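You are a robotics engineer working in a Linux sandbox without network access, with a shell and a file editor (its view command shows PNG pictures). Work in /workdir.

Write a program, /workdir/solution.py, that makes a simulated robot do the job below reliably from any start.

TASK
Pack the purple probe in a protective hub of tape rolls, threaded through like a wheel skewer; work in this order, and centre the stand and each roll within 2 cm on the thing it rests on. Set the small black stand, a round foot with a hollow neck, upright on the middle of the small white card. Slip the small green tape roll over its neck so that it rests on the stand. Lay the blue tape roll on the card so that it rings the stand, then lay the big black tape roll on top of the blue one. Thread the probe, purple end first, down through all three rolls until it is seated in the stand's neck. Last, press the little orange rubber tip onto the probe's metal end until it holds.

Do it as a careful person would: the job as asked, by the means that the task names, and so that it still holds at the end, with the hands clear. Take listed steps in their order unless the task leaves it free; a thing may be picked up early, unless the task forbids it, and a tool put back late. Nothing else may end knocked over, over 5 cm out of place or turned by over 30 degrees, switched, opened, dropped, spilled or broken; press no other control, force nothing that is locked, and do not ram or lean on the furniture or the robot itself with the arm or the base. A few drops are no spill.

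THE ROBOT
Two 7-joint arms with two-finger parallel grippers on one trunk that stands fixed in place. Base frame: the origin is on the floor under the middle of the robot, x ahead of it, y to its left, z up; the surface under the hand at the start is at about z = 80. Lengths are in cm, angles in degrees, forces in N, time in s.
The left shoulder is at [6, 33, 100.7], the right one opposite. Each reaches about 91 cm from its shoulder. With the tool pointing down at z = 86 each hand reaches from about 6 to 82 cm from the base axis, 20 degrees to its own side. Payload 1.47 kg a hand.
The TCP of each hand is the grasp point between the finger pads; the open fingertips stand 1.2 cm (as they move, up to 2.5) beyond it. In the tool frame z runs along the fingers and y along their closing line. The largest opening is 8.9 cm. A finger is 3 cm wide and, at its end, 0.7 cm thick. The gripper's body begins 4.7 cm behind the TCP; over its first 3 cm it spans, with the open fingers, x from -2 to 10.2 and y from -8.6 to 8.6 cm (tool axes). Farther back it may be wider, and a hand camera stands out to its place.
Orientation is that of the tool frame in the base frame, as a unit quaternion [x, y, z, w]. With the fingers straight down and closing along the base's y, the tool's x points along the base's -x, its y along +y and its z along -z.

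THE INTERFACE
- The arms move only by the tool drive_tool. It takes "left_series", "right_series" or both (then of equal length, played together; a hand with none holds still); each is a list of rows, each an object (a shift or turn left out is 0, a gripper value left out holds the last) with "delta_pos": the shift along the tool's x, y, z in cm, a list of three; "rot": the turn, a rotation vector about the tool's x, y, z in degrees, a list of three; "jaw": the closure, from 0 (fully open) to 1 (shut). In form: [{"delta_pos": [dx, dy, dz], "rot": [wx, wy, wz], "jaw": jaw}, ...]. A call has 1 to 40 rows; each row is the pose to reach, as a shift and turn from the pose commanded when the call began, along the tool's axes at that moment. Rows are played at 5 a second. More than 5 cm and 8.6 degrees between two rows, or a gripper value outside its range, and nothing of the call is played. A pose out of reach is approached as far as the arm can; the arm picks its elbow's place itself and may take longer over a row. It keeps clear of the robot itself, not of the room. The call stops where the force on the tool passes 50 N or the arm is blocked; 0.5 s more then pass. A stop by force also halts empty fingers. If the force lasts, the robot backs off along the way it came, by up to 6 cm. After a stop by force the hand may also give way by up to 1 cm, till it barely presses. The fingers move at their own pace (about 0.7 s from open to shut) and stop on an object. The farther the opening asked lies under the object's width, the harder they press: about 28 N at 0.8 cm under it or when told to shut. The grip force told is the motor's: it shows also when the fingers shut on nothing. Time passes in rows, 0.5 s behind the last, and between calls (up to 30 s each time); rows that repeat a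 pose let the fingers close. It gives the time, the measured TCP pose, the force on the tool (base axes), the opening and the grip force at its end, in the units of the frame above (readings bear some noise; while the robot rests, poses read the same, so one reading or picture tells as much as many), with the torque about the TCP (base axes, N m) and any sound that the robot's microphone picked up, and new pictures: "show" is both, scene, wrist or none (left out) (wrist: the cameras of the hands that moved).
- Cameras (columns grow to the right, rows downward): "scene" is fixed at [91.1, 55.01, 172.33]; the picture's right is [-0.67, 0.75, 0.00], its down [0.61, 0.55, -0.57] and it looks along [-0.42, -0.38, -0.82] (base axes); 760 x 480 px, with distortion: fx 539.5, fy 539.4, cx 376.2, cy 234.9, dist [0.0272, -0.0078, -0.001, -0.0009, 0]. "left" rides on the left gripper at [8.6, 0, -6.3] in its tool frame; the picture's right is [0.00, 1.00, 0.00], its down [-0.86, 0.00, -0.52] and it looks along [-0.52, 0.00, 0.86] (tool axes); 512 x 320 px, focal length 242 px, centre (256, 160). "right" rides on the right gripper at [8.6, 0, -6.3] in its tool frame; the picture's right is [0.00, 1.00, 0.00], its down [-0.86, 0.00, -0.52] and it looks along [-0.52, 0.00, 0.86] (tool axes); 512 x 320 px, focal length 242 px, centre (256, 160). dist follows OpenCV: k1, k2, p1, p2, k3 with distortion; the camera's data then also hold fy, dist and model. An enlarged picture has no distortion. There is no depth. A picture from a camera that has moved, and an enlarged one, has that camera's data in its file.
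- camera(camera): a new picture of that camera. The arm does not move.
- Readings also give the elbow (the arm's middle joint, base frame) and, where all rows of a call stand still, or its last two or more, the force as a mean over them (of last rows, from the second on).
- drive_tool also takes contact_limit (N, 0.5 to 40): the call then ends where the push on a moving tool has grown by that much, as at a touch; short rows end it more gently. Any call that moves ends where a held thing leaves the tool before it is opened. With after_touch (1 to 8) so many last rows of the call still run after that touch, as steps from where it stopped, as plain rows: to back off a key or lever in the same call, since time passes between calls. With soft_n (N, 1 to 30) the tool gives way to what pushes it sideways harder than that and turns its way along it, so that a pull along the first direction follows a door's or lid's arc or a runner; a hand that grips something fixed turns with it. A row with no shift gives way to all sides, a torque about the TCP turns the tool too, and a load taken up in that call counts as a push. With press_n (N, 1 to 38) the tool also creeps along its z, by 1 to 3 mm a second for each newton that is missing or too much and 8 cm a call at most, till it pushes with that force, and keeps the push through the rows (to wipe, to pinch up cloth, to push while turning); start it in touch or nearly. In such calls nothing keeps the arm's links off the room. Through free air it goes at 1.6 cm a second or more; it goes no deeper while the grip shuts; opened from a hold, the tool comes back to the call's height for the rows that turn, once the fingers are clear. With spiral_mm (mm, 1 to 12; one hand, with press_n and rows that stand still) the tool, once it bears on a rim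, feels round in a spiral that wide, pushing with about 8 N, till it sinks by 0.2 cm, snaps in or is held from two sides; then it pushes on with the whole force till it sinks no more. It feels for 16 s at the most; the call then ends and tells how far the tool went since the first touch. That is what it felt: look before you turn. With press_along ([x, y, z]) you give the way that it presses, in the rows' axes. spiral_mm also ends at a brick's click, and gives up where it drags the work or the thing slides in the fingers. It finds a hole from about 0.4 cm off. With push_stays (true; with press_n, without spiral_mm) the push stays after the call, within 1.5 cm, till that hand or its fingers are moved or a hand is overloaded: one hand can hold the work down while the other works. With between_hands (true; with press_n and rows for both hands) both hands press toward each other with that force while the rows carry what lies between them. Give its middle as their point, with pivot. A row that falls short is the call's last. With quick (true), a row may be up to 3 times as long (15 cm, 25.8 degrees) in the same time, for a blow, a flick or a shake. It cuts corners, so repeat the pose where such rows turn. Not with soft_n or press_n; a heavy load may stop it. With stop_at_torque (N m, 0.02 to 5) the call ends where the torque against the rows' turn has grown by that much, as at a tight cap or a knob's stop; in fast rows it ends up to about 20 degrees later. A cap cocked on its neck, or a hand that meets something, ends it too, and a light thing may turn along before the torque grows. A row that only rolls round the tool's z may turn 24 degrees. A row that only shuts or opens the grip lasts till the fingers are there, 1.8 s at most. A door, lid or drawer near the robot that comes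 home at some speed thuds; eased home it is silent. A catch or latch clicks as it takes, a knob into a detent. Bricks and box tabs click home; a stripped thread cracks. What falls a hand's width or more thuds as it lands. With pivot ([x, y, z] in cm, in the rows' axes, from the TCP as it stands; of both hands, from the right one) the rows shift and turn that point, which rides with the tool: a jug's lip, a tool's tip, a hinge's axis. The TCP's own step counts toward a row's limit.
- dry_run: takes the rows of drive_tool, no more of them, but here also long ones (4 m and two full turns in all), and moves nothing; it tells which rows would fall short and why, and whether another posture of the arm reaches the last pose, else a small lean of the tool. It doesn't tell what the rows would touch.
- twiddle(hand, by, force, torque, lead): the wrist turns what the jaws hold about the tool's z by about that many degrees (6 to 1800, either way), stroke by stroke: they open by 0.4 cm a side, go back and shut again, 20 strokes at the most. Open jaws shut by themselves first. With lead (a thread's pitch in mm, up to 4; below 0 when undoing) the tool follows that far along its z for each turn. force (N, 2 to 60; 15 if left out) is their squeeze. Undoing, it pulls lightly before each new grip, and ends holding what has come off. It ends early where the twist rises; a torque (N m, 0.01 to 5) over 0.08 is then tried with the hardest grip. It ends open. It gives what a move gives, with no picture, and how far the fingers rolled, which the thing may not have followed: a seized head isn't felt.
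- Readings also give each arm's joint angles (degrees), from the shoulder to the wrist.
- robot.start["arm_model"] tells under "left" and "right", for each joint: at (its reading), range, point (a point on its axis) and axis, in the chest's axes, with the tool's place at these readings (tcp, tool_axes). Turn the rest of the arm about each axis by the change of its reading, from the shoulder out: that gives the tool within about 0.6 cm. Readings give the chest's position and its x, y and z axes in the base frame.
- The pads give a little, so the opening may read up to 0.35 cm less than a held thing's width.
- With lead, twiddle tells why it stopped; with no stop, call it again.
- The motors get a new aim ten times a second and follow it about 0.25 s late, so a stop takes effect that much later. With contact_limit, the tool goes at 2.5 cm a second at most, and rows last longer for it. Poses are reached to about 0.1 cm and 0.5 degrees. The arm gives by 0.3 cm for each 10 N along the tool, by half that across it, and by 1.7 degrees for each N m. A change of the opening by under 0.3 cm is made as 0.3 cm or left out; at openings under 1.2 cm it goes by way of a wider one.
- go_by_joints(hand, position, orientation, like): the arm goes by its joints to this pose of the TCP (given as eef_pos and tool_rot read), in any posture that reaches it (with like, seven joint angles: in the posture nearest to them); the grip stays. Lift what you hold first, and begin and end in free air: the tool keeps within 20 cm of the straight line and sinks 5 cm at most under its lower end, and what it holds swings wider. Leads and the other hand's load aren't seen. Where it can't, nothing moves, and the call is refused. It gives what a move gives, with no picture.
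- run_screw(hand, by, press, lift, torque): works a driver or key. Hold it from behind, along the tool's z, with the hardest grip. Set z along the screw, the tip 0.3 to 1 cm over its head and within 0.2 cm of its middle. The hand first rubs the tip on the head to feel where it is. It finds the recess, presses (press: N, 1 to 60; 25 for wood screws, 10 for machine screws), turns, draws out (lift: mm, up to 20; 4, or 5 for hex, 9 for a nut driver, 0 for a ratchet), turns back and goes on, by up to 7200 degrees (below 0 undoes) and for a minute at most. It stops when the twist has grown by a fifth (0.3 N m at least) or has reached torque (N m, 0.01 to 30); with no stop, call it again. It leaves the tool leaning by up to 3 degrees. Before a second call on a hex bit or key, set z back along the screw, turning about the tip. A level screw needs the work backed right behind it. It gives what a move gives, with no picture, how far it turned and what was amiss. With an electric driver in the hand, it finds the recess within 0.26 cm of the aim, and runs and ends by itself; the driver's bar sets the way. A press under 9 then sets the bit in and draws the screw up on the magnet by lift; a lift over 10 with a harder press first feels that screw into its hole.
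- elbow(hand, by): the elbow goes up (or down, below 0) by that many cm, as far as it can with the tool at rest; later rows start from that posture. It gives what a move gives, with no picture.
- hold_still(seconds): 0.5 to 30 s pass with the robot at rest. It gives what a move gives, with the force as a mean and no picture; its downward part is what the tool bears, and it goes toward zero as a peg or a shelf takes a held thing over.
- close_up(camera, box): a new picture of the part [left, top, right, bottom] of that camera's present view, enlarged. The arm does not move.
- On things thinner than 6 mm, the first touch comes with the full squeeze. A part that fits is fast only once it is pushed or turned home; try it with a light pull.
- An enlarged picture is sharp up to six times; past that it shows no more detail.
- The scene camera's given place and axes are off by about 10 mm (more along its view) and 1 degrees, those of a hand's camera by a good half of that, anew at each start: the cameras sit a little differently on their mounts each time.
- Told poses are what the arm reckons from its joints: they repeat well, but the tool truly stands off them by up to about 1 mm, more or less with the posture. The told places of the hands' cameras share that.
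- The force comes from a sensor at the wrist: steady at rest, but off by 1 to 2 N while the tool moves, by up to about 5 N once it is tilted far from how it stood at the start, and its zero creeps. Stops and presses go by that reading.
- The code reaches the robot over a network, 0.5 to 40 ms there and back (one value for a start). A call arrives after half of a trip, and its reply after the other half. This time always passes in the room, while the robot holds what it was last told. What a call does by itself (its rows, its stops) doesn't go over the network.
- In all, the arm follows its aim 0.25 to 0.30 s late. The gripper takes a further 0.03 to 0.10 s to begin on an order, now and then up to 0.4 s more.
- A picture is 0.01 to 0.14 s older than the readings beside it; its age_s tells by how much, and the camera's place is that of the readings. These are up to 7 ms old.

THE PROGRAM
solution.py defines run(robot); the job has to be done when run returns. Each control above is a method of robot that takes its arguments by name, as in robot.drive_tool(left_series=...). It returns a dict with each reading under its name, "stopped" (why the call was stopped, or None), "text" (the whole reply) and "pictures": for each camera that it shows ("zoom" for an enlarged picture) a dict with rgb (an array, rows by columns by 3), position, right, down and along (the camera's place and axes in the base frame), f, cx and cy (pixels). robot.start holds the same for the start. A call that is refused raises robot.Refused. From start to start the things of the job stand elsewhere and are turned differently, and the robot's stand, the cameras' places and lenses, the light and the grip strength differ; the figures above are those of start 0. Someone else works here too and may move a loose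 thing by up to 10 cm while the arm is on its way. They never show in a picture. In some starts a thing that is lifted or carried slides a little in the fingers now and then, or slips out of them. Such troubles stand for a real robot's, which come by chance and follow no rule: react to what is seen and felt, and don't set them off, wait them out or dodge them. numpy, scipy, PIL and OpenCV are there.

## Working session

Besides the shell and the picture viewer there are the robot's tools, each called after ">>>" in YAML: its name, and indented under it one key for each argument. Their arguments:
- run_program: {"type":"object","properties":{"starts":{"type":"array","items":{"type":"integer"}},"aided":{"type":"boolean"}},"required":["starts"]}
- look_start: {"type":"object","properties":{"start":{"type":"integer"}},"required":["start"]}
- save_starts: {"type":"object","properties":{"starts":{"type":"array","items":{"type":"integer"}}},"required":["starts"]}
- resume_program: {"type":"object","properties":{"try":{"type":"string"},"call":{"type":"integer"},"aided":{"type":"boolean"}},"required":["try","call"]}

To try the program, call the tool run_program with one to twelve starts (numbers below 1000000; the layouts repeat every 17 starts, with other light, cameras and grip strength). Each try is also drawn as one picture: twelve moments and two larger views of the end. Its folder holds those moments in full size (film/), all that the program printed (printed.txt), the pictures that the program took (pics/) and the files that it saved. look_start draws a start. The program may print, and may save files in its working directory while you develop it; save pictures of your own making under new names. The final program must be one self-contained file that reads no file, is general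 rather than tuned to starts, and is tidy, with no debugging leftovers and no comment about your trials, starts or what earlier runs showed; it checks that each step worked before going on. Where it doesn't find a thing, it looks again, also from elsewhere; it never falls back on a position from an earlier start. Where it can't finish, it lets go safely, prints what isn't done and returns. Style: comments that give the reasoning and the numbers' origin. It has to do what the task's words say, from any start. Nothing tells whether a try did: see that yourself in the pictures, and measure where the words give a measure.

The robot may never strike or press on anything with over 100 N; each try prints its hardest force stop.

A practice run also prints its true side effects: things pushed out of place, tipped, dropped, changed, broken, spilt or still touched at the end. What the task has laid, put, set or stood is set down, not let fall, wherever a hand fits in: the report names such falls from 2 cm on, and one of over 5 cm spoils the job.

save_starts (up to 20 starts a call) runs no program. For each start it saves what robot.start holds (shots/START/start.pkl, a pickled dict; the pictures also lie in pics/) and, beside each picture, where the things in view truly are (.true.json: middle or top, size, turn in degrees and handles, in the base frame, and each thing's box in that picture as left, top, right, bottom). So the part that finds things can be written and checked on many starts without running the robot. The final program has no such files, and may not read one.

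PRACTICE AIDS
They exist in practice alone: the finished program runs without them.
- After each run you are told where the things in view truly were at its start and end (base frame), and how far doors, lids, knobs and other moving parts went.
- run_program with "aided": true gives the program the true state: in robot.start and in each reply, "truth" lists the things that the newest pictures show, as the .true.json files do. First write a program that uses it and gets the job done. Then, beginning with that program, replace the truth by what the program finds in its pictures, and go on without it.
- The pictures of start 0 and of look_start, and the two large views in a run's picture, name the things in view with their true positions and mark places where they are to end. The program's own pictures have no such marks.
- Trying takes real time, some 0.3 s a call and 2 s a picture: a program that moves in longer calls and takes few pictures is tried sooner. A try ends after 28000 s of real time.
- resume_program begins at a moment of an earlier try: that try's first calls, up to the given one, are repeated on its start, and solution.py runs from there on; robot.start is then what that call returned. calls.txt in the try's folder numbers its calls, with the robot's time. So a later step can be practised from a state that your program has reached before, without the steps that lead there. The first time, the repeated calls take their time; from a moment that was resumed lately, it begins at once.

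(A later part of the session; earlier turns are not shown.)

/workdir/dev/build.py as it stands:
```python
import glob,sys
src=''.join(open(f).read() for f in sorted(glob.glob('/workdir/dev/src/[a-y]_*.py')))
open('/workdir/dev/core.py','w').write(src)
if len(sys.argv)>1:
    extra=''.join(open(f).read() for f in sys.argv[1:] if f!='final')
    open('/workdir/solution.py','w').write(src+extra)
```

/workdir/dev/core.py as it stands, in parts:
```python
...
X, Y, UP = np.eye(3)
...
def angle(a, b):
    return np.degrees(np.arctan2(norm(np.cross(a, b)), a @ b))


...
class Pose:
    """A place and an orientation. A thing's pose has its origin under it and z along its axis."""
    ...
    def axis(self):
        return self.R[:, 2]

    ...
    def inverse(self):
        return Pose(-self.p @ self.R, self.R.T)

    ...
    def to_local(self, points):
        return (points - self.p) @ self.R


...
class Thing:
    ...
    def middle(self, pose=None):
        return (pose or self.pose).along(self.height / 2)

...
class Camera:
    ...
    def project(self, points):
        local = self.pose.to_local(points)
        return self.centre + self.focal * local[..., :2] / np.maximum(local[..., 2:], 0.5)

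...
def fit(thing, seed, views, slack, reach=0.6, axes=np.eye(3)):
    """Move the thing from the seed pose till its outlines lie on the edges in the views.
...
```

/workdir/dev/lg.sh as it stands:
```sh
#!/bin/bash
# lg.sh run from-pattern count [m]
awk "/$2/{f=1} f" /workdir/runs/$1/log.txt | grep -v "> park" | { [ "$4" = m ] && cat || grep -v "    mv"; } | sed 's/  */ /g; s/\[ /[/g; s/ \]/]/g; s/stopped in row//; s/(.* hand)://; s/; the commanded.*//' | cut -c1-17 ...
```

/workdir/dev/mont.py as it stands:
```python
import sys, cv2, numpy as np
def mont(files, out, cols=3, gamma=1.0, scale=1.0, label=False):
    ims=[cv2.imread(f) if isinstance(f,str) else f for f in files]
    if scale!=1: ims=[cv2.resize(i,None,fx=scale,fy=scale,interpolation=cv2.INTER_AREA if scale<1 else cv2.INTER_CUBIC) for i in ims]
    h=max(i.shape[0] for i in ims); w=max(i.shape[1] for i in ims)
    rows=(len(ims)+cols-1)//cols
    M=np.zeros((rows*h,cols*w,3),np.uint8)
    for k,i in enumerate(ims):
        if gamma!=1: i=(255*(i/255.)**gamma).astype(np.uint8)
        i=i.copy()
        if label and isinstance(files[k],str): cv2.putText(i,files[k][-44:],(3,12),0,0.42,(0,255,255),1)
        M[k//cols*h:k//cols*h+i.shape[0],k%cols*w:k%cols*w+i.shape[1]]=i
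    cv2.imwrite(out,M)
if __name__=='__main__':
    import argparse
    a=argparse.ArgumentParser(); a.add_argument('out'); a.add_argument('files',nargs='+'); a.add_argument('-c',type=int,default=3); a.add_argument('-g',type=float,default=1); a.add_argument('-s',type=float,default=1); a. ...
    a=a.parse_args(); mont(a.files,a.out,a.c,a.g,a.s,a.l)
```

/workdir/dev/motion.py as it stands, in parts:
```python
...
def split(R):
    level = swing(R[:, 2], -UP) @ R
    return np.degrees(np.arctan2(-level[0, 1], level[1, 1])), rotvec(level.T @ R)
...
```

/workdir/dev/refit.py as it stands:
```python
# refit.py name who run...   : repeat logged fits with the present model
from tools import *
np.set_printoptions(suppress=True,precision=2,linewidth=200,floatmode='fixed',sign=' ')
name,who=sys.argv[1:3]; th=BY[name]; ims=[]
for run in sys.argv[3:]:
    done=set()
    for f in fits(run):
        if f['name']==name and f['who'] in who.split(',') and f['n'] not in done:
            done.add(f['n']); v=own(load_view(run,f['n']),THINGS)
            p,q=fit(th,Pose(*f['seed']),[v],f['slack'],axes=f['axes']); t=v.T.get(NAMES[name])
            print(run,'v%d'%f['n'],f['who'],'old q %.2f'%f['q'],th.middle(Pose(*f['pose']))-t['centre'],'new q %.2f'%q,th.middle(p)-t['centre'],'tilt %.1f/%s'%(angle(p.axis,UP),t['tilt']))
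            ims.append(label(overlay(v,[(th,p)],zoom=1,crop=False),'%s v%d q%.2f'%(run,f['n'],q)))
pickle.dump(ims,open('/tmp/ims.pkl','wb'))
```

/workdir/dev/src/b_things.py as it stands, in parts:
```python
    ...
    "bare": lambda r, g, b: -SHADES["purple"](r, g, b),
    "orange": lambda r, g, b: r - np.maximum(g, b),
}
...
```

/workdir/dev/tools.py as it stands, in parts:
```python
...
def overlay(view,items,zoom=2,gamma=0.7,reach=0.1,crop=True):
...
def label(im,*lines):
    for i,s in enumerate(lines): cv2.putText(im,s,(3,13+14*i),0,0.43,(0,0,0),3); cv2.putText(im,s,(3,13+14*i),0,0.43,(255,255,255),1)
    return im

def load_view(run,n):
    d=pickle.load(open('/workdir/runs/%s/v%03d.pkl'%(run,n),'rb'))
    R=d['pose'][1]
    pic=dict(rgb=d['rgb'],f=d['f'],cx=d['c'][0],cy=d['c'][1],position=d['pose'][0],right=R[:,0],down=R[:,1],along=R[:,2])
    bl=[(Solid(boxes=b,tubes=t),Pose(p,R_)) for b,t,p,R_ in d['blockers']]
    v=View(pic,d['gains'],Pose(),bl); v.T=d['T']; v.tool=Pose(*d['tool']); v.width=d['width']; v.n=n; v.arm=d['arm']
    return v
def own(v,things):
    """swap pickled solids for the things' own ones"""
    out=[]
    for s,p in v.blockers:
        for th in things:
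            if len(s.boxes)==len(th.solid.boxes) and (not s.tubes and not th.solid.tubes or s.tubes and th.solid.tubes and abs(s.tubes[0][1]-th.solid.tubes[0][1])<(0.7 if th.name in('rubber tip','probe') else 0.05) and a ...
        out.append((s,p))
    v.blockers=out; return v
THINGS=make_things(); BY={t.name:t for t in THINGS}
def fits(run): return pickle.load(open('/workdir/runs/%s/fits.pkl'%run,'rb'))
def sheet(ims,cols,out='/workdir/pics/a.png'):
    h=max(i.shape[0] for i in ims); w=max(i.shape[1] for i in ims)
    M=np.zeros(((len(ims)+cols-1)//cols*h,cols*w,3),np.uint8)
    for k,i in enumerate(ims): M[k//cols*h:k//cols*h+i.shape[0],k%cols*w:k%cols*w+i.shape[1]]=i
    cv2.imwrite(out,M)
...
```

View /workdir/pics/a.png

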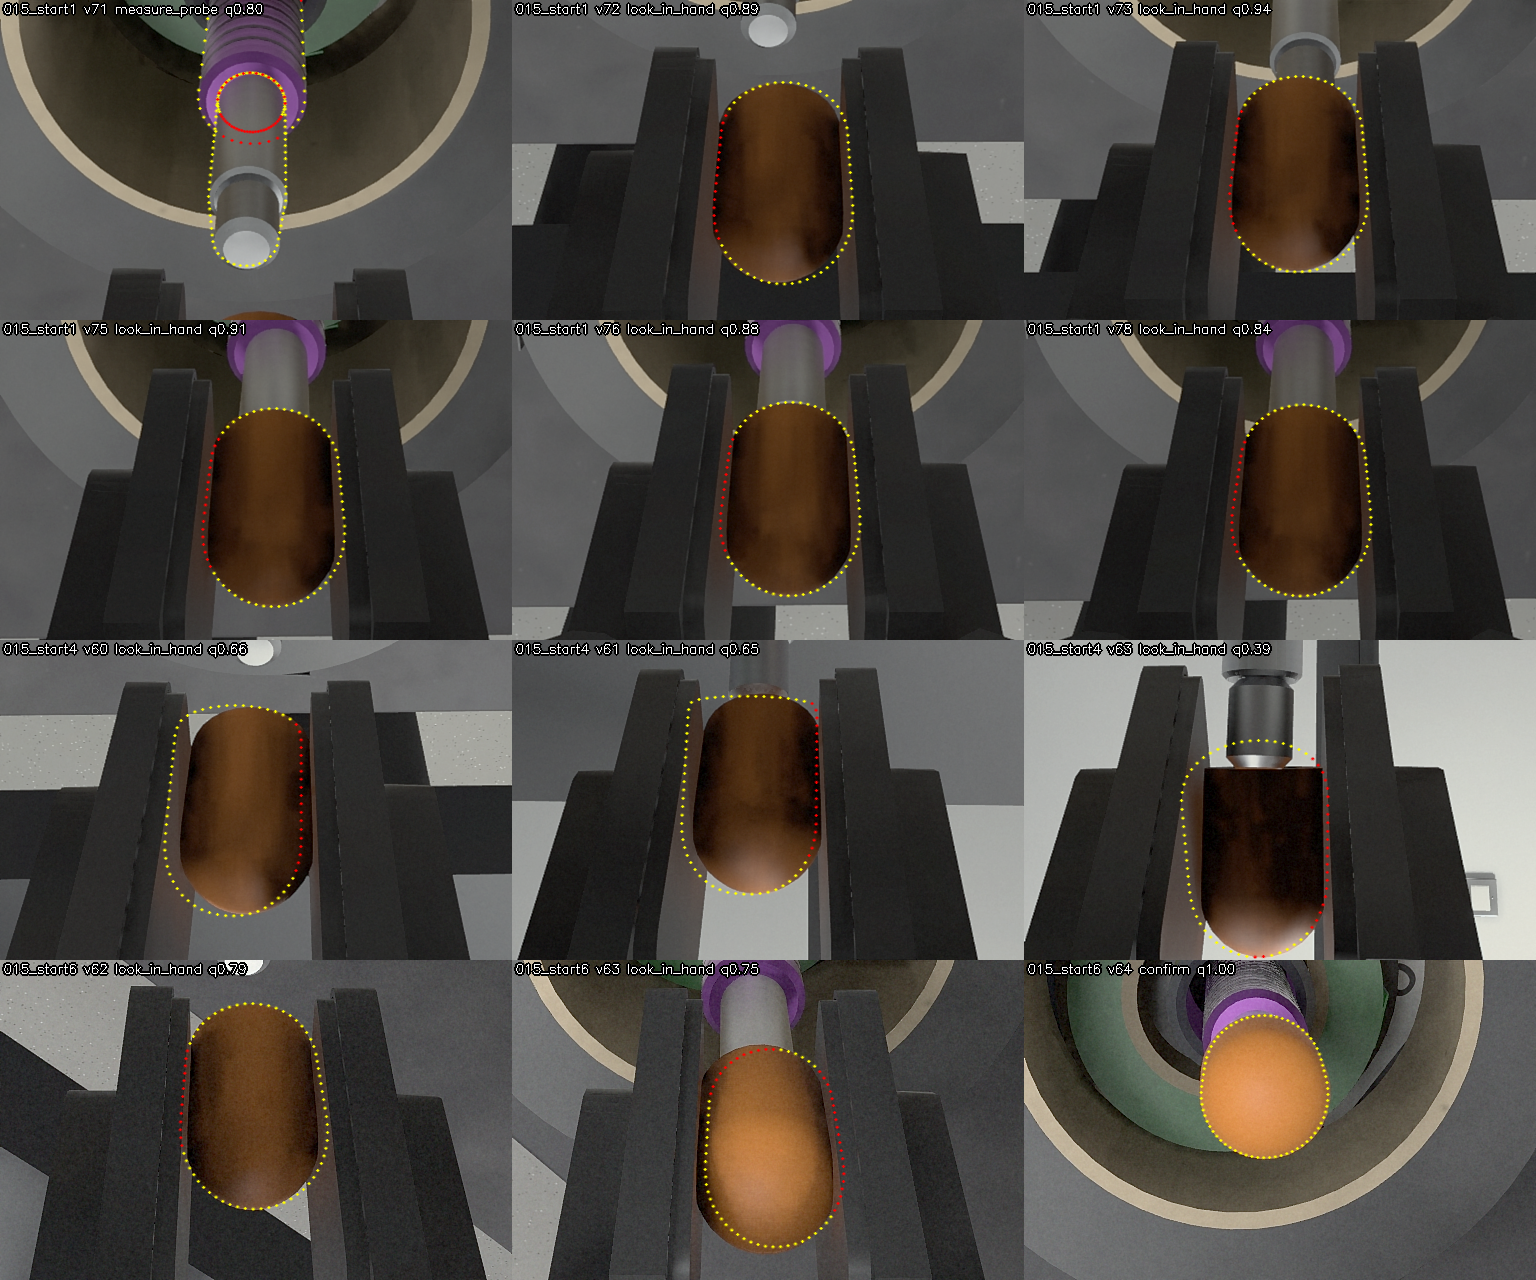

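```bash
cd /workdir; for s in 1 4 5 6 10; do echo "== $s"; dev/lg.sh 015_start$s "> press_on" 26 m | sed 's/ J \[[^]]*\]//'; done
```

```text
== 1
 341.5 c185 > press_on right
 341.5 c185 > plan_yaw right 
 341.5 c185 -> 180
 345.7 c186 mv r 17 [47.57 -10.62 98.17] w 1.6 F [0.6 -0.4 -0.3] 
 348.5 c188 mv r 11 [47.6 -10.72 98.18] w 1.6 F [0. -0.5 -0.5] 
 348.5 c189 fit v71 measure_probe probe q 0.80 [47.9 -10.38 87.15] tilt 0.2 moved [0.25 0.14 0.01] ERR [0.1 0.12 -0.15] ttilt 0
 348.5 c190 fit v72 look_in_hand rubber tip q 0.89 [47.8 -10.66 96.67] tilt 1.9 moved [0.17 0.06 0.27] ERR [0.3 0.04 0.17] ttilt 0
 349.9 c191 mv r 2 [47.58 -10.37 96.42] w 1.6 F [-0.2 -0.2 0.3] 
 350.7 c192 mv r 1 [47.7 -10.47 96.43] w 1.6 F [0. -0.1 -0.4] 
 351.4 c193 mv r 1 [47.71 -10.45 96.41] w 1.6 F [-0.2 -0.2 1.8] 
 352.2 c194 mv r 1 [47.69 -10.46 96.41] w 1.6 F [0. -0.3 2.2] 
 354.2 c195 mv r 24 contact=11 [47.71 -10.43 96.42] w 1.6 F [-0.2 -0.6 1.4]  7  TOUCH
 354.2 c196 fit v73 look_in_hand rubber tip q 0.94 [48.16 -10.37 95.05] tilt 4.6 moved [0.21 0.01 0.13] ERR [0.46 0.03 0.25] ttilt 2
 355.0 c197 mv r 1 [47.57 -10.48 97.37] w 1.6 F [-0.1 -0.3 -0.4] 
 355.0 c198 fit v74 look_in_hand rubber tip q 0.90 [48.17 -10.43 96.15] tilt 7.9 moved [0.15 -0.01 0.15] ERR [0.57 0.07 0.45] ttilt 2
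 356.0 c199 mv r 2 [47.36 -10.3 96.34] w 1.6 F [-0.5 -0.7 4.6] 
 356.8 c200 mv r 1 [47.33 -10.34 96.33] w 1.6 F [-0.4 -0.4 7.] 
 357.5 c201 mv r 1 [47.36 -10.34 96.32] w 1.6 F [-0.1 -0.5 9.5] 
 358.3 c202 mv r 1 [47.34 -10.35 96.31] w 1.6 F [-0.1 -0.7 12.2] 
 359.0 c203 mv r 1 [47.4 -10.38 96.31] w 1.6 F [-0.7 -0.8 15.] 
 359.8 c204 mv r 1 [47.35 -10.37 96.29] w 1.6 F [-0.7 -1. 16.6] 
 360.5 c205 mv r 1 [47.25 -10.35 96.19] w 1.6 F [0.8 -0.8 18.] 
 361.2 c206 mv r 1 [47.27 -10.48 95.81] w 1.6 F [0.2 -0.3 15.2] 
 362.0 c207 mv r 1 [47.2 -10.49 95.69] w 1.6 F [-0.2 0. 11.6] 
 362.7 c208 mv r 1 [47.15 -10.49 95.67] w 1.6 F [-0.2 -0.4 8.5] 
 363.5 c209 mv r 1 [47.15 -10.5 95.67] w 1.6 F [-0.5 -0.1 5.9] 
== 4
 299.8 c162 > press_on right
 299.8 c162 > plan_yaw right 
 299.8 c162 -> 180
 304.1 c163 mv r 17 [46.57 3.92 98.34] w 1.58 F [-0.1 -0.1 -0.3] 
 306.9 c165 mv r 11 [46.47 4.02 98.34] w 1.58 F [0.1 -0.2 0.] 
 306.9 c166 fit v59 measure_probe probe q 0.96 [46.61 3.89 87.32] tilt 0.1 moved [0.03 0.03 0.02] ERR [-0.09 -0.11 0.02] ttilt 0
 306.9 c167 fit v60 look_in_hand rubber tip q 0.59 [46.64 4. 96.94] tilt 1.1 moved [0.09 -0.02 0.35] ERR [0.04 -0. 0.14] ttilt 0
 306.9 c167 fit v60 look_in_hand rubber tip q 0.59 [46.64 4. 96.94] tilt 1.1 moved [0.09 -0.02 0.35] ERR [0.04 -0. 0.14] ttilt 0
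 306.9 c167 fit v60 look_in_hand rubber tip q 0.56 [46.66 4. 96.94] tilt 6.1 moved [0.16 -0.02 0.37] ERR [0.06 -0. 0.14] ttilt 0
 306.9 c167 fit v60 look_in_hand rubber tip q 0.59 [46.58 4. 96.88] tilt 10.2 moved [-0. -0.02 0.28] ERR [-0.02 -0. 0.08] ttilt 0
 306.9 c167 fit v60 look_in_hand rubber tip q 0.52 [46.75 3.99 97.02] tilt 14.1 moved [0.31 -0.03 0.45] ERR [0.15 -0.01 0.22] ttilt 0
 306.9 c167 fit v60 look_in_hand rubber tip q 0.66 [46.54 3.99 96.83] tilt 22.4 moved [-0.09 -0.03 0.2] ERR [-0.06 -0.01 0.03] ttilt 0
 306.9 c167 fit v60 look_in_hand rubber tip q 0.19 [46.5 4.03 95.9] tilt 0.3 moved [-0.04 0.01 0.11] ERR [-0.1 0.03 -0.9] ttilt 0
 306.9 c167 fit v60 look_in_hand rubber tip q 0.30 [45.91 3.97 95.98] tilt 12.2 moved [-0.59 -0.05 0.21] ERR [-0.69 -0.03 -0.82] ttilt 0
 306.9 c167 fit v60 look_in_hand rubber tip q 0.19 [46.44 4.02 95.87] tilt 9.5 moved [-0.15 0. 0.07] ERR [-0.16 0.02 -0.93] ttilt 0
 306.9 c167 fit v60 look_in_hand rubber tip q 0.32 [46. 3.98 95.86] tilt 24.3 moved [-0.44 -0.04 0.08] ERR [-0.6 -0.02 -0.94] ttilt 0
 306.9 c167 fit v60 look_in_hand rubber tip q 0.21 [46.41 4.01 95.86] tilt 21.7 moved [-0.22 -0.01 0.03] ERR [-0.19 0.01 -0.94] ttilt 0
 306.9 c167 fit v60 look_in_hand rubber tip q 0.17 [46.44 4.04 95.33] tilt 0.5 moved [-0.1 0.02 0.35] ERR [-0.16 0.04 -1.47] ttilt 0
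 306.9 c167 fit v60 look_in_hand rubber tip q 0.18 [46.49 4.03 95.36] tilt 8.8 moved [-0.01 0.01 0.39] ERR [-0.11 0.03 -1.44] ttilt 0
 306.9 c167 fit v60 look_in_hand rubber tip q 0.21 [46.46 4.03 95.37] tilt 10.0 moved [-0.12 0.01 0.37] ERR [-0.14 0.03 -1.43] ttilt 0
 306.9 c167 fit v60 look_in_hand rubber tip q 0.03 [45.96 3.95 94.91] tilt 21.6 moved [-0.48 -0.07 -0.07] ERR [-0.64 -0.05 -1.89] ttilt 0
 306.9 c167 fit v60 look_in_hand rubber tip q 0.23 [46.49 4.02 95.35] tilt 21.8 moved [-0.14 0. 0.32] ERR [-0.11 0.02 -1.45] ttilt 0
 309.8 c168 mv r 4 [47.13 3.85 96.46] w 1.58 F [0.2 0.1 0.2] 
 310.6 c169 mv r 1 [47.11 3.92 96.53] w 1.58 F [0.3 -0.4 0.3] 
 312.6 c170 mv r 24 contact=11 [47.12 3.9 96.41] w 1.58 F [0.4 -0.2 2.1]  7  TOUCH
 312.6 c171 fit v61 look_in_hand rubber tip q 0.60 [46.69 3.9 95.01] tilt 1.1 moved [0.07 0.01 0.03] ERR [-0.01 0. 0.01] ttilt 22
== 5
 300.0 c169 > press_on right
 300.0 c169 > plan_yaw right 
 300.0 c169 -> 255
 304.3 c170 mv r 16 [51.32 2.59 98.1] w 1.52 F [0.6 0. -0.2] 
 307.1 c172 mv r 11 [51.35 2.73 98.11] w 1.52 F [1. -0.1 -0.4] 
 307.1 c173 fit v61 measure_probe probe q 0.97 [51.42 3.18 87.24] tilt 0.1 moved [0.06 0.16 0.03] ERR [-0.08 0.08 -0.06] ttilt 0
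 307.1 c174 fit v62 look_in_hand rubber tip q 0.98 [51.29 2.82 96.47] tilt 0.5 moved [-0.06 0.11 0.05] ERR [-0.01 0.02 -0.03] ttilt 0
 308.7 c175 mv r 2 [51.53 3.09 96.56] w 1.52 F [0.2 0.5 -0.2] 
 312.2 c176 mv r 24 contact=11 [51.6 3.18 95.51] w 1.52 F [0.5 0.2 1.5]  15  TOUCH
 312.2 c177 fit v63 look_in_hand rubber tip q 0.98 [51.54 3.25 93.84] tilt 0.7 moved [-0.01 -0.01 -0.03] ERR [-0.06 0.05 -0.06] ttilt 1
 315.1 c178 mv r 14 contact=16 [51.67 3.32 95.36] w 1.52 F [-0.3 -0.7 1.1]  12  TOUCH
 315.1 c178 > release right
 316.3 c179 mv r 2 [51.67 3.32 95.36] w 3.16 F [0.4 -0.2 0.] 
 318.8 c180 mv r 6 [51.66 3.28 103.92] w 3.16 F [0.3 0.6 0.7] 
 318.8 c180 > rests_on rubber tip probe 
 318.8 c181 fit v64 confirm rubber tip q 1.00 [51.59 3.22 93.69] tilt 1.1 moved [-0.02 -0.18 -0.] ERR [-0.01 0.02 -0.11] ttilt 0
 318.8 c181 fit v64 confirm rubber tip q 1.00 [51.61 3.27 93.77] tilt 0.2 moved [-0. -0.13 0.08] ERR [0.01 0.07 -0.03] ttilt 0
 318.8 c181 -> True
 319.7 c182 mv r 1 [51.54 3.35 105.9] w 3.16 F [0.5 0.5 0.1] 
 322.0 c183 mv r 0 [29.96 -48.02 107.97] w 3.16 F [0.7 0. 0.3] 
== 6
 309.1 c167 > press_on right
 309.1 c167 > plan_yaw right 
 309.1 c167 -> 225
 313.4 c168 mv r 17 [43.91 -7.71 98.13] w 1.61 F [0.5 -0.3 0.1] 
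 316.2 c170 mv r 11 [44.02 -7.67 98.19] w 1.61 F [0.4 -0.1 0.] 
 316.2 c171 fit v61 measure_probe probe q 0.93 [43.86 -7.62 87.12] tilt 0.1 moved [-0.27 -0.06 0.03] ERR [-0.24 -0.12 -0.18] ttilt 0
 316.2 c172 fit v62 look_in_hand rubber tip q 0.69 [43.96 -7.67 96.49] tilt 0.5 moved [0.04 0.05 0.11] ERR [-0.14 -0.07 -0.11] ttilt 0
 316.2 c172 fit v62 look_in_hand rubber tip q 0.69 [43.96 -7.67 96.49] tilt 0.5 moved [0.04 0.05 0.11] ERR [-0.14 -0.07 -0.11] ttilt 0
 316.2 c172 fit v62 look_in_hand rubber tip q 0.65 [44.1 -7.53 96.65] tilt 5.6 moved [0.21 0.23 0.25] ERR [-0. 0.07 0.05] ttilt 0
 316.2 c172 fit v62 look_in_hand rubber tip q 0.73 [43.85 -7.78 96.36] tilt 6.7 moved [-0.11 -0.1 -0.01] ERR [-0.25 -0.18 -0.24] ttilt 0
 316.2 c172 fit v62 look_in_hand rubber tip q 0.79 [44.46 -7.18 97.06] tilt 15.2 moved [0.62 0.62 0.62] ERR [0.36 0.42 0.46] ttilt 0
 316.2 c172 fit v62 look_in_hand rubber tip q 0.65 [43.8 -7.84 96.28] tilt 18.9 moved [-0.21 -0.2 -0.09] ERR [-0.3 -0.24 -0.32] ttilt 0
 316.2 c172 fit v62 look_in_hand rubber tip q 0.74 [43.91 -7.72 96.43] tilt 2.5 moved [-0.01 -0. 0.85] ERR [-0.19 -0.12 -0.17] ttilt 0
 316.2 c172 fit v62 look_in_hand rubber tip q 0.69 [44.05 -7.58 96.59] tilt 3.4 moved [0.16 0.18 0.98] ERR [-0.05 0.02 -0.01] ttilt 0
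 316.2 c172 fit v62 look_in_hand rubber tip q 0.76 [43.82 -7.82 96.32] tilt 8.1 moved [-0.14 -0.14 0.75] ERR [-0.28 -0.22 -0.28] ttilt 0
 316.2 c172 fit v62 look_in_hand rubber tip q 0.00 [43.85 -7.8 95.64] tilt 22.2 moved [0. 0. 0.] ERR [-0.25 -0.2 -0.96] ttilt 0
 316.2 c172 fit v62 look_in_hand rubber tip q 0.69 [43.76 -7.88 96.24] tilt 18.8 moved [-0.25 -0.24 0.67] ERR [-0.34 -0.28 -0.36] ttilt 0
 316.2 c172 fit v62 look_in_hand rubber tip q 0.13 [43.65 -7.98 95.08] tilt 0.1 moved [-0.27 -0.26 0.3] ERR [-0.45 -0.38 -1.52] ttilt 0
 316.2 c172 fit v62 look_in_hand rubber tip q 0.18 [43.58 -8.07 95.16] tilt 10.8 moved [-0.31 -0.32 0.36] ERR [-0.52 -0.47 -1.44] ttilt 0
 316.2 c172 fit v62 look_in_hand rubber tip q 0.14 [43.67 -7.97 95.1] tilt 10.0 moved [-0.29 -0.28 0.33] ERR [-0.43 -0.37 -1.5] ttilt 0
 316.2 c172 fit v62 look_in_hand rubber tip q 0.38 [43.7 -7.99 95.33] tilt 38.0 moved [-0.14 -0.19 0.48] ERR [-0.4 -0.39 -1.27] ttilt 0
 316.2 c172 fit v62 look_in_hand rubber tip q 0.11 [43.76 -7.88 94.98] tilt 21.8 moved [-0.25 -0.25 0.21] ERR [-0.34 -0.28 -1.62] ttilt 0
 319.0 c173 mv r 3 [43.41 -8.27 96.17] w 1.61 F [0.2 -0.6 6.2] 
 319.7 c174 mv r 1 [43.29 -8.26 96.15] w 1.61 F [0.6 0. 7.6] 
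 320.5 c175 mv r 1 [43.32 -8.24 96.11] w 1.61 F [0.5 0. 10.4] 
 321.3 c176 mv r 1 [43.31 -8.26 96.1] w 1.61 F [0.7 0.2 13.1] 
== 10
 267.6 c146 > press_on right
 267.6 c146 > plan_yaw right 
 267.6 c146 -> 255
 271.8 c147 mv r 17 [50.25 6.67 98.31] w 1.56 F [0. 0.3 -0.1] 
 274.6 c149 mv r 11 [50.2 6.81 98.26] w 1.56 F [0.1 0.6 -0.1] 
 274.6 c150 fit v53 measure_probe probe q 0.94 [50.22 6.89 87.25] tilt 0.1 moved [0.11 0.15 0.02] ERR [0.12 0.09 -0.05] ttilt 0
 274.6 c151 fit v54 look_in_hand rubber tip q 0.87 [50.18 6.76 96.6] tilt 0.5 moved [-0. -0. 0.14] ERR [0.08 0.06 -0.1] ttilt 0
 276.2 c152 mv r 2 [50.26 6.99 96.59] w 1.56 F [0. 0.5 0.1] 
 280.0 c153 mv r 24 contact=11 [50.31 7.06 95.49] w 1.53 F [-0.1 0.3 1.5]  16  TOUCH
 280.0 c154 fit v55 look_in_hand rubber tip q 0.91 [50.28 7.04 93.8] tilt 0.5 moved [-0.03 0.03 -0.03] ERR [0.08 0.04 -0.1] ttilt 0
 283.0 c155 mv r 14 contact=16 [50.27 7.07 95.32] w 1.53 F [0. 0.7 1.1]  12  TOUCH
 283.0 c155 > release right
 284.2 c156 mv r 2 [50.17 7. 95.33] w 3.12 F [0. 0.4 0.1] 
 286.0 c157 mv r 6 [50.2 6.97 103.82] w 3.12 F [0.2 0.6 -0.3] 
 286.0 c157 > rests_on rubber tip probe 
 286.0 c158 fit v56 confirm rubber tip q 1.00 [50.09 6.71 93.63] tilt 0.4 moved [-0.15 -0.35 0.] ERR [0.09 0.01 -0.17] ttilt 0
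 286.0 c158 fit v56 confirm rubber tip q 1.00 [50.11 6.76 93.74] tilt 0.3 moved [-0.13 -0.29 0.11] ERR [0.11 0.06 -0.06] ttilt 0
 286.0 c158 -> True
 286.9 c159 mv r 1 [50.21 6.98 105.91] w 3.12 F [0.2 0.1 -0.7] 
 289.2 c160 mv r 0 [29.86 -48.06 107.97] w 3.12 F [0. 0.8 -0.2] 
```

```bash
cd /workdir/dev; cat > t_tip.py <<'EOF'
from tools import *
import core
np.set_printoptions(suppress=True,precision=2,linewidth=200,floatmode='fixed',sign=' ')
th=BY['rubber tip']
S=[]
for run in sorted(glob.glob('/workdir/runs/01[2-5]_*')):
    run=run.split('/')[-1]
    try: F=fits(run)
    except Exception as e: continue
    done=set()
    for f in F:
        if f['name']=='rubber tip' and f['who']=='look_in_hand' and f['n'] not in done:
            done.add(f['n']); S.append((run,f,len(done)))
ims=[]
for run,f,k in S:
    if k>1: continue
    v=own(load_view(run,f['n']),THINGS)
    r,g,b=cv2.split(cv2.GaussianBlur(v.rgb,(0,0),1))
    c=v.project(th.middle(Pose(*f['pose']))).astype(int)
    print(run,f['n'],' '.join('%d,%d,%d'%(r[c[1],x],g[c[1],x],b[c[1],x]) for x in range(c[0]-90,c[0]+1,9)))
    for sh in (0.4*r-b, (r-b)/(r+b+10)*60):
        im=np.clip(128+3*sh,0,255).astype(np.uint8)[:,130:390]
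        ims.append(label(cv2.cvtColor(im,cv2.COLOR_GRAY2BGR),run))
sheet(ims,6)
EOF
python3 t_tip.py
```

```text
012_start11 53 13,14,14 14,14,14 35,23,18 13,8,6 8,3,1 17,5,2 26,11,4 43,21,8 47,24,9 46,22,8 47,23,8
015_start0 54 16,16,16 13,13,12 14,14,13 25,22,21 16,5,2 28,11,2 32,15,5 38,17,3 44,20,4 46,24,8 49,23,6
015_start1 72 12,13,12 37,27,22 38,27,22 9,3,0 20,7,2 25,9,3 33,15,5 37,17,5 39,18,5 39,18,5 38,17,4
015_start10 54 20,21,21 21,21,21 46,31,24 32,19,14 9,3,1 24,9,2 39,19,6 58,30,11 64,33,12 66,34,13 67,35,14
015_start4 60 13,13,12 14,14,13 16,16,15 43,34,30 42,30,25 14,5,1 28,11,4 32,13,4 40,18,5 54,27,7 58,29,9
015_start5 62 12,12,13 13,14,13 33,22,17 25,14,10 9,2,1 19,7,2 30,13,3 49,24,7 52,26,8 51,25,8 52,26,8
015_start6 62 19,20,20 17,18,16 15,15,15 33,21,17 14,6,2 33,14,4 36,16,4 50,25,8 57,30,11 63,32,12 65,33,13
```

View /workdir/pics/a.png

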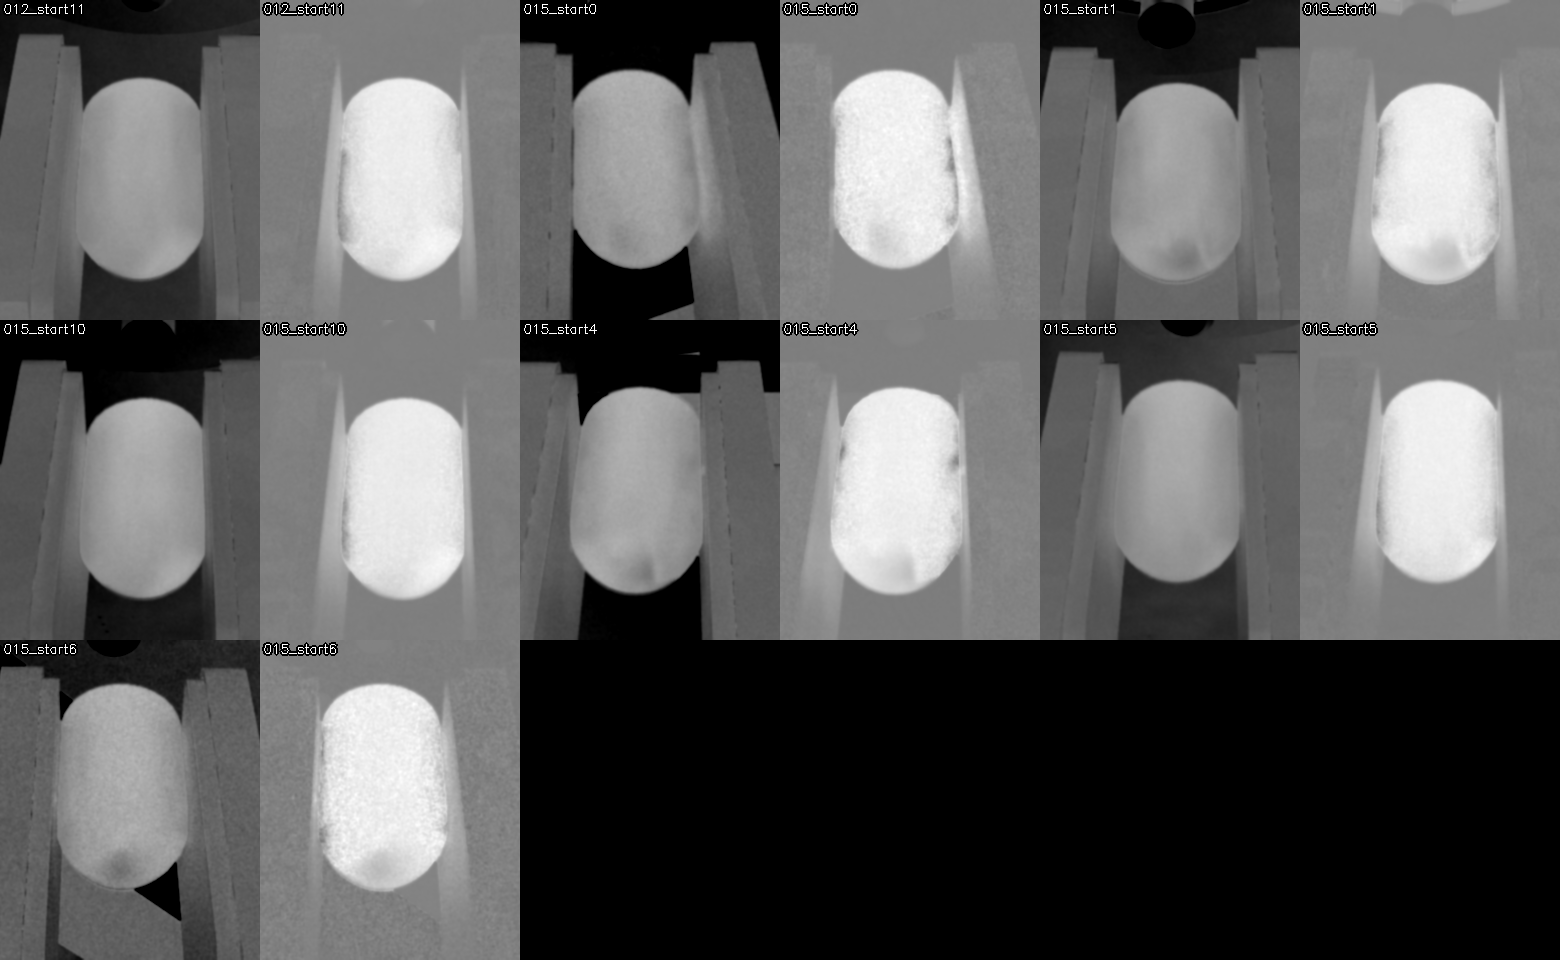

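```bash
cd /workdir/dev; sed -i 's/    "orange": lambda r, g, b: r - np.maximum(g, b),/    "orange": lambda r, g, b: 0.4 * r - b,/' src/b_things.py; python3 build.py; cat > t_tip.py <<'EOF'
from tools import *
np.set_printoptions(suppress=True,precision=2,linewidth=200,floatmode='fixed',sign=' ')
th=BY['rubber tip']
ims=[]
for run in sorted(glob.glob('/workdir/runs/01[2-5]_*')):
    run=run.split('/')[-1]
    try: F=fits(run)
    except Exception as e: continue
    done=set(); g0=None
    for f in F:
        if f['name']=='rubber tip' and f['who']=='look_in_hand' and f['n'] not in done:
            done.add(f['n']); v=own(load_view(run,f['n']),THINGS)
            if g0 is None: g0=v.tool.inverse@Pose(*f['seed'])
            seed=v.tool@g0
            p,q=fit(th,seed,[v],[0.4,0.05,0.4,1.5,5,1.5],axes=v.tool.R); t=v.T['rubber tip']
            g=v.tool.inverse@p
            print(run,'v%d'%f['n'],'q %.2f'%q,'seed',th.middle(g0),'fit',th.middle(g),'true',v.tool.to_local(np.array(t['centre'])),'axis',np.degrees(g.axis[:2]).round(1),'tilt %.1f/%s'%(angle(p.axis,UP),t['tilt']))
            if len(done)<3: ims.append(label(overlay(v,[(th,p)],zoom=1,crop=False)[:,130:390].copy(),'%s v%d q%.2f'%(run,f['n'],q)))
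sheet(ims,7)
EOF
python3 t_tip.py; python3 refit.py "rubber tip" confirm 015_start{0,1,4,5,6,10} | cut -c1-130
```

```text
012_start11 v53 q 1.00 seed [-0.00 -0.00  1.75] fit [-0.05 -0.05  1.78] true [-0.10 -0.05  1.50] axis [-1.80  0.10] tilt 1.7/0
012_start11 v54 q 1.00 seed [-0.00 -0.00  1.75] fit [ 0.06 -0.01  1.56] true [-0.18 -0.06  1.40] axis [-1.30  0.10] tilt 1.5/4
012_start11 v56 q 1.00 seed [-0.00 -0.00  1.75] fit [ 0.03  0.02  1.61] true [-0.14  0.03  1.50] axis [-1.50  0.00] tilt 0.7/3
012_start11 v57 q 1.00 seed [-0.00 -0.00  1.75] fit [ 0.07 -0.01  1.53] true [-0.12 -0.04  1.39] axis [-2.00  0.10] tilt 0.8/4
012_start11 v59 q 1.00 seed [-0.00 -0.00  1.75] fit [ 0.05  0.00  1.51] true [-0.20 -0.01  1.44] axis [-2.00  0.00] tilt 0.6/3
012_start11 v60 q 1.00 seed [-0.00 -0.00  1.75] fit [ 0.05 -0.01  1.53] true [-0.17 -0.02  1.40] axis [-1.90  0.10] tilt 0.6/3
012_start11 v62 q 1.00 seed [-0.00 -0.00  1.75] fit [ 0.05 -0.03  1.55] true [-0.19 -0.04  1.47] axis [-2.00  0.00] tilt 0.6/3
012_start11 v63 q 1.00 seed [-0.00 -0.00  1.75] fit [ 0.05  0.02  1.53] true [-0.19  0.02  1.44] axis [-2.00 -0.10] tilt 0.5/3
012_start11 v65 q 0.97 seed [-0.00 -0.00  1.75] fit [ 0.07 -0.02  1.57] true [-0.15 -0.01  1.44] axis [-1.90 -0.00] tilt 1.4/2
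012_start11 v66 q 1.00 seed [-0.00 -0.00  1.75] fit [ 0.04  0.01  1.54] true [-0.15 -0.00  1.40] axis [-1.90  0.00] tilt 0.5/3
012_start11 v70 q 0.99 seed [-0.00 -0.00  1.75] fit [ 0.06 -0.05  1.70] true [-0.06 -0.04  1.49] axis [-0.10 -0.10] tilt 0.0/0
012_start11 v71 q 1.00 seed [-0.00 -0.00  1.75] fit [ 0.04  0.00  1.69] true [-0.01  0.02  1.45] axis [-0.00  0.20] tilt 0.4/0
012_start11 v73 q 1.00 seed [-0.00 -0.00  1.75] fit [ 0.01  0.01  1.71] true [-0.12 -0.03  1.50] axis [ 0.20  0.10] tilt 0.1/0
012_start11 v74 q 1.00 seed [-0.00 -0.00  1.75] fit [ 0.02  0.02  1.70] true [-0.11 -0.02  1.45] axis [-0.00 -0.20] tilt 1.1/0
012_start11 v76 q 0.99 seed [-0.00 -0.00  1.75] fit [-0.04  0.03  1.76] true [-0.05 -0.01  1.44] axis [-1.60 -0.40] tilt 2.5/0
012_start11 v77 q 1.00 seed [-0.00 -0.00  1.75] fit [-0.07  0.04  1.82] true [-0.02 -0.01  1.45] axis [-2.80 -0.50] tilt 3.9/0
012_start11 v82 q 1.00 seed [-0.00 -0.00  1.75] fit [ 0.05  0.01  1.94] true [ 0.04 -0.02  1.68] axis [-0.20 -1.20] tilt 1.4/2
012_start11 v83 q 0.98 seed [-0.00 -0.00  1.75] fit [ 0.17 -0.00  1.73] true [ 0.00 -0.04  1.59] axis [-2.10 -0.00] tilt 2.4/6
012_start11 v85 q 0.98 seed [-0.00 -0.00  1.75] fit [ 0.13  0.01  1.76] true [ 0.05 -0.00  1.67] axis [-2.00 -0.10] tilt 0.5/4
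012_start11 v86 q 0.98 seed [-0.00 -0.00  1.75] fit [ 0.14  0.02  1.73] true [ 0.01 -0.01  1.63] axis [-1.90 -0.10] tilt 6.8/3
012_start11 v88 q 0.98 seed [-0.00 -0.00  1.75] fit [ 0.15  0.00  1.74] true [ 0.09 -0.02  1.67] axis [-2.10 -0.10] tilt 6.5/3
012_start11 v89 q 0.94 seed [-0.00 -0.00  1.75] fit [ 0.11  0.01  1.71] true [-0.02 -0.04  1.63] axis [-2.00 -0.10] tilt 5.6/2
015_start0 v54 q 0.85 seed [ 0.04  0.00  1.80] fit [-0.05  0.07  1.80] true [-0.03  0.03  1.68] axis [ 0.30 -0.20] tilt 0.4/0
015_start0 v55 q 0.79 seed [ 0.04  0.00  1.80] fit [-0.00  0.08  1.79] true [-0.09 -0.00  1.65] axis [ 0.60 -0.20] tilt 0.6/0
015_start1 v72 q 1.00 seed [ 0.03 -0.00  1.78] fit [-0.05 -0.12  1.79] true [-0.10 -0.02  1.68] axis [-0.30  0.20] tilt 0.4/0
015_start1 v73 q 1.00 seed [ 0.03 -0.00  1.78] fit [-0.05 -0.11  1.84] true [-0.06 -0.04  1.62] axis [-2.20  0.50] tilt 4.0/2
015_start1 v74 q 1.00 seed [ 0.03 -0.00  1.78] fit [-0.07 -0.09  1.86] true [-0.03  0.01  1.67] axis [-1.80  0.40] tilt 3.7/2
015_start1 v75 q 1.00 seed [ 0.03 -0.00  1.78] fit [ 0.06 -0.13  1.57] true [-0.07 -0.05  1.44] axis [-4.40  0.30] tilt 14.9/16
015_start1 v76 q 1.00 seed [ 0.03 -0.00  1.78] fit [ 0.05 -0.11  1.55] true [-0.08  0.04  1.43] axis [-4.60  0.40] tilt 15.0/16
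015_start1 v77 q 1.00 seed [ 0.03 -0.00  1.78] fit [ 0.06 -0.13  1.60] true [-0.07 -0.04  1.50] axis [-4.20  0.40] tilt 14.7/15
015_start1 v78 q 0.99 seed [ 0.03 -0.00  1.78] fit [ 0.06 -0.09  1.58] true [-0.07  0.05  1.44] axis [-4.20  0.40] tilt 14.7/15
015_start1 v79 q 1.00 seed [ 0.03 -0.00  1.78] fit [ 0.04 -0.11  1.61] true [-0.00  0.08  1.45] axis [-4.30  0.30] tilt 16.0/16
015_start1 v80 q 1.00 seed [ 0.03 -0.00  1.78] fit [ 0.03 -0.11  1.58] true [-0.13  0.01  1.47] axis [-4.40  0.30] tilt 16.1/16
015_start1 v81 q 1.00 seed [ 0.03 -0.00  1.78] fit [ 0.00 -0.11  1.67] true [-0.04  0.07  1.45] axis [-4.10  0.30] tilt 16.5/15
015_start10 v54 q 1.00 seed [-0.06  0.00  1.80] fit [-0.09  0.00  1.69] true [-0.14 -0.06  1.56] axis [ 0.40 -0.10] tilt 0.0/0
015_start10 v55 q 1.00 seed [-0.06  0.00  1.80] fit [-0.06 -0.04  1.72] true [-0.09 -0.10  1.59] axis [ 0.80  0.00] tilt 0.6/0
015_start4 v60 q 0.98 seed [ 0.07  0.00  1.76] fit [-0.07  0.18  1.62] true [ 0.13  0.02  1.54] axis [-3.80 -0.60] tilt 3.8/0
015_start4 v61 q 0.92 seed [ 0.07  0.00  1.76] fit [-0.06  0.15  1.62] true [ 0.14  0.02  1.46] axis [-3.80 -0.30] tilt 18.3/22
015_start4 v62 q 0.97 seed [ 0.07  0.00  1.76] fit [-0.05  0.15  1.58] true [ 0.12 -0.03  1.42] axis [-3.70 -0.30] tilt 18.7/22
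015_start4 v63 q 0.56 seed [ 0.07  0.00  1.76] fit [-0.77  0.09  1.33] true [-0.68 -0.03  1.23] axis [-0.30  0.10] tilt 41.8/3
015_start5 v62 q 0.88 seed [-0.03 -0.00  1.70] fit [ 0.06 -0.09  1.66] true [ 0.05 -0.07  1.61] axis [ 0.70  0.10] tilt 0.5/0
015_start5 v63 q 0.94 seed [-0.03 -0.00  1.70] fit [ 0.02 -0.09  1.70] true [ 0.02 -0.02  1.61] axis [ 0.20 -0.00] tilt 0.6/1
015_start6 v62 q 0.93 seed [-0.11 -0.01  1.81] fit [-0.09 -0.02  1.75] true [ 0.10  0.03  1.59] axis [-0.80 -0.40] tilt 0.9/0
015_start6 v63 q 0.98 seed [-0.11 -0.01  1.81] fit [-0.17  0.00  1.05] true [ 0.63  0.05  0.53] axis [ 0.70 -0.00] tilt 16.2/2
015_start0 v23 confirm old q 1.00 [ 0.00  0.21 -0.07] new q 1.00 [ 0.00  0.21 -0.07] tilt 0.0/0
015_start0 v50 confirm old q 1.00 [ 0.02 -0.13 -0.07] new q 1.00 [ 0.03 -0.12 -0.07] tilt 0.0/0
015_start0 v51 confirm old q 1.00 [ 0.05 -0.07 -0.07] new q 1.00 [ 0.05 -0.07 -0.07] tilt 0.0/0
015_start0 v56 confirm old q 1.00 [-0.02 -0.15 -0.22] new q 0.99 [-0.02 -0.16 -0.23] tilt 2.1/0
015_start1 v22 confirm old q 1.00 [ 0.34 -0.19 -0.10] new q 1.00 [ 0.34 -0.18 -0.10] tilt 0.0/0
015_start1 v68 confirm old q 1.00 [ 0.14  0.12 -0.10] new q 1.00 [ 0.14  0.12 -0.10] tilt 0.0/0
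015_start1 v69 confirm old q 1.00 [ 0.12  0.10 -0.09] new q 1.00 [ 0.11  0.10 -0.10] tilt 0.0/0
015_start1 v82 confirm old q 0.36 [-0.68  0.18 -0.89] new q 0.05 [-0.40 -0.15 -0.89] tilt 0.0/101
015_start1 v84 confirm old q 0.38 [-0.68  0.18 -0.90] new q 0.46 [-0.24  0.53 -0.90] tilt 0.0/101
015_start4 v23 confirm old q 1.00 [-0.18  0.11 -0.06] new q 1.00 [-0.18  0.12 -0.06] tilt 0.0/0
015_start4 v56 confirm old q 1.00 [-0.09 -0.14 -0.06] new q 1.00 [-0.10 -0.14 -0.06] tilt 0.0/0
015_start4 v57 confirm old q 1.00 [-0.08 -0.14 -0.05] new q 1.00 [-0.08 -0.14 -0.05] tilt 0.0/0
015_start5 v22 confirm old q 1.00 [ 0.62 -0.33 -0.06] new q 1.00 [ 0.62 -0.33 -0.06] tilt 0.0/0
015_start5 v58 confirm old q 1.00 [-0.03  0.04 -0.06] new q 1.00 [-0.03  0.04 -0.06] tilt 0.0/0
015_start5 v59 confirm old q 1.00 [-0.03  0.06 -0.06] new q 1.00 [-0.04  0.06 -0.06] tilt 0.0/0
015_start5 v64 confirm old q 1.00 [-0.01  0.02 -0.11] new q 1.00 [-0.01  0.02 -0.12] tilt 1.1/0
015_start6 v23 confirm old q 1.00 [-0.00  0.15 -0.14] new q 1.00 [-0.00  0.15 -0.14] tilt 0.0/0
015_start6 v58 confirm old q 1.00 [-0.19 -0.14 -0.14] new q 0.98 [-0.20 -0.14 -0.14] tilt 0.0/0
015_start6 v59 confirm old q 1.00 [-0.21 -0.15 -0.13] new q 0.98 [-0.22 -0.15 -0.13] tilt 0.0/0
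015_start6 v64 confirm old q 1.00 [-0.16 -0.13 -0.56] new q 1.00 [-0.16 -0.12 -0.56] tilt 1.6/0
015_start10 v23 confirm old q 1.00 [ 0.42 -0.34 -0.12] new q 1.00 [ 0.42 -0.33 -0.12] tilt 0.0/0
015_start10 v50 confirm old q 1.00 [ 0.07  0.00 -0.12] new q 1.00 [ 0.06  0.00 -0.13] tilt 0.0/0
015_start10 v51 confirm old q 1.00 [ 0.07  0.05 -0.12] new q 1.00 [ 0.06  0.05 -0.13] tilt 0.0/0
015_start10 v56 confirm old q 1.00 [ 0.09  0.01 -0.17] new q 1.00 [ 0.10  0.00 -0.18] tilt 0.4/0
```

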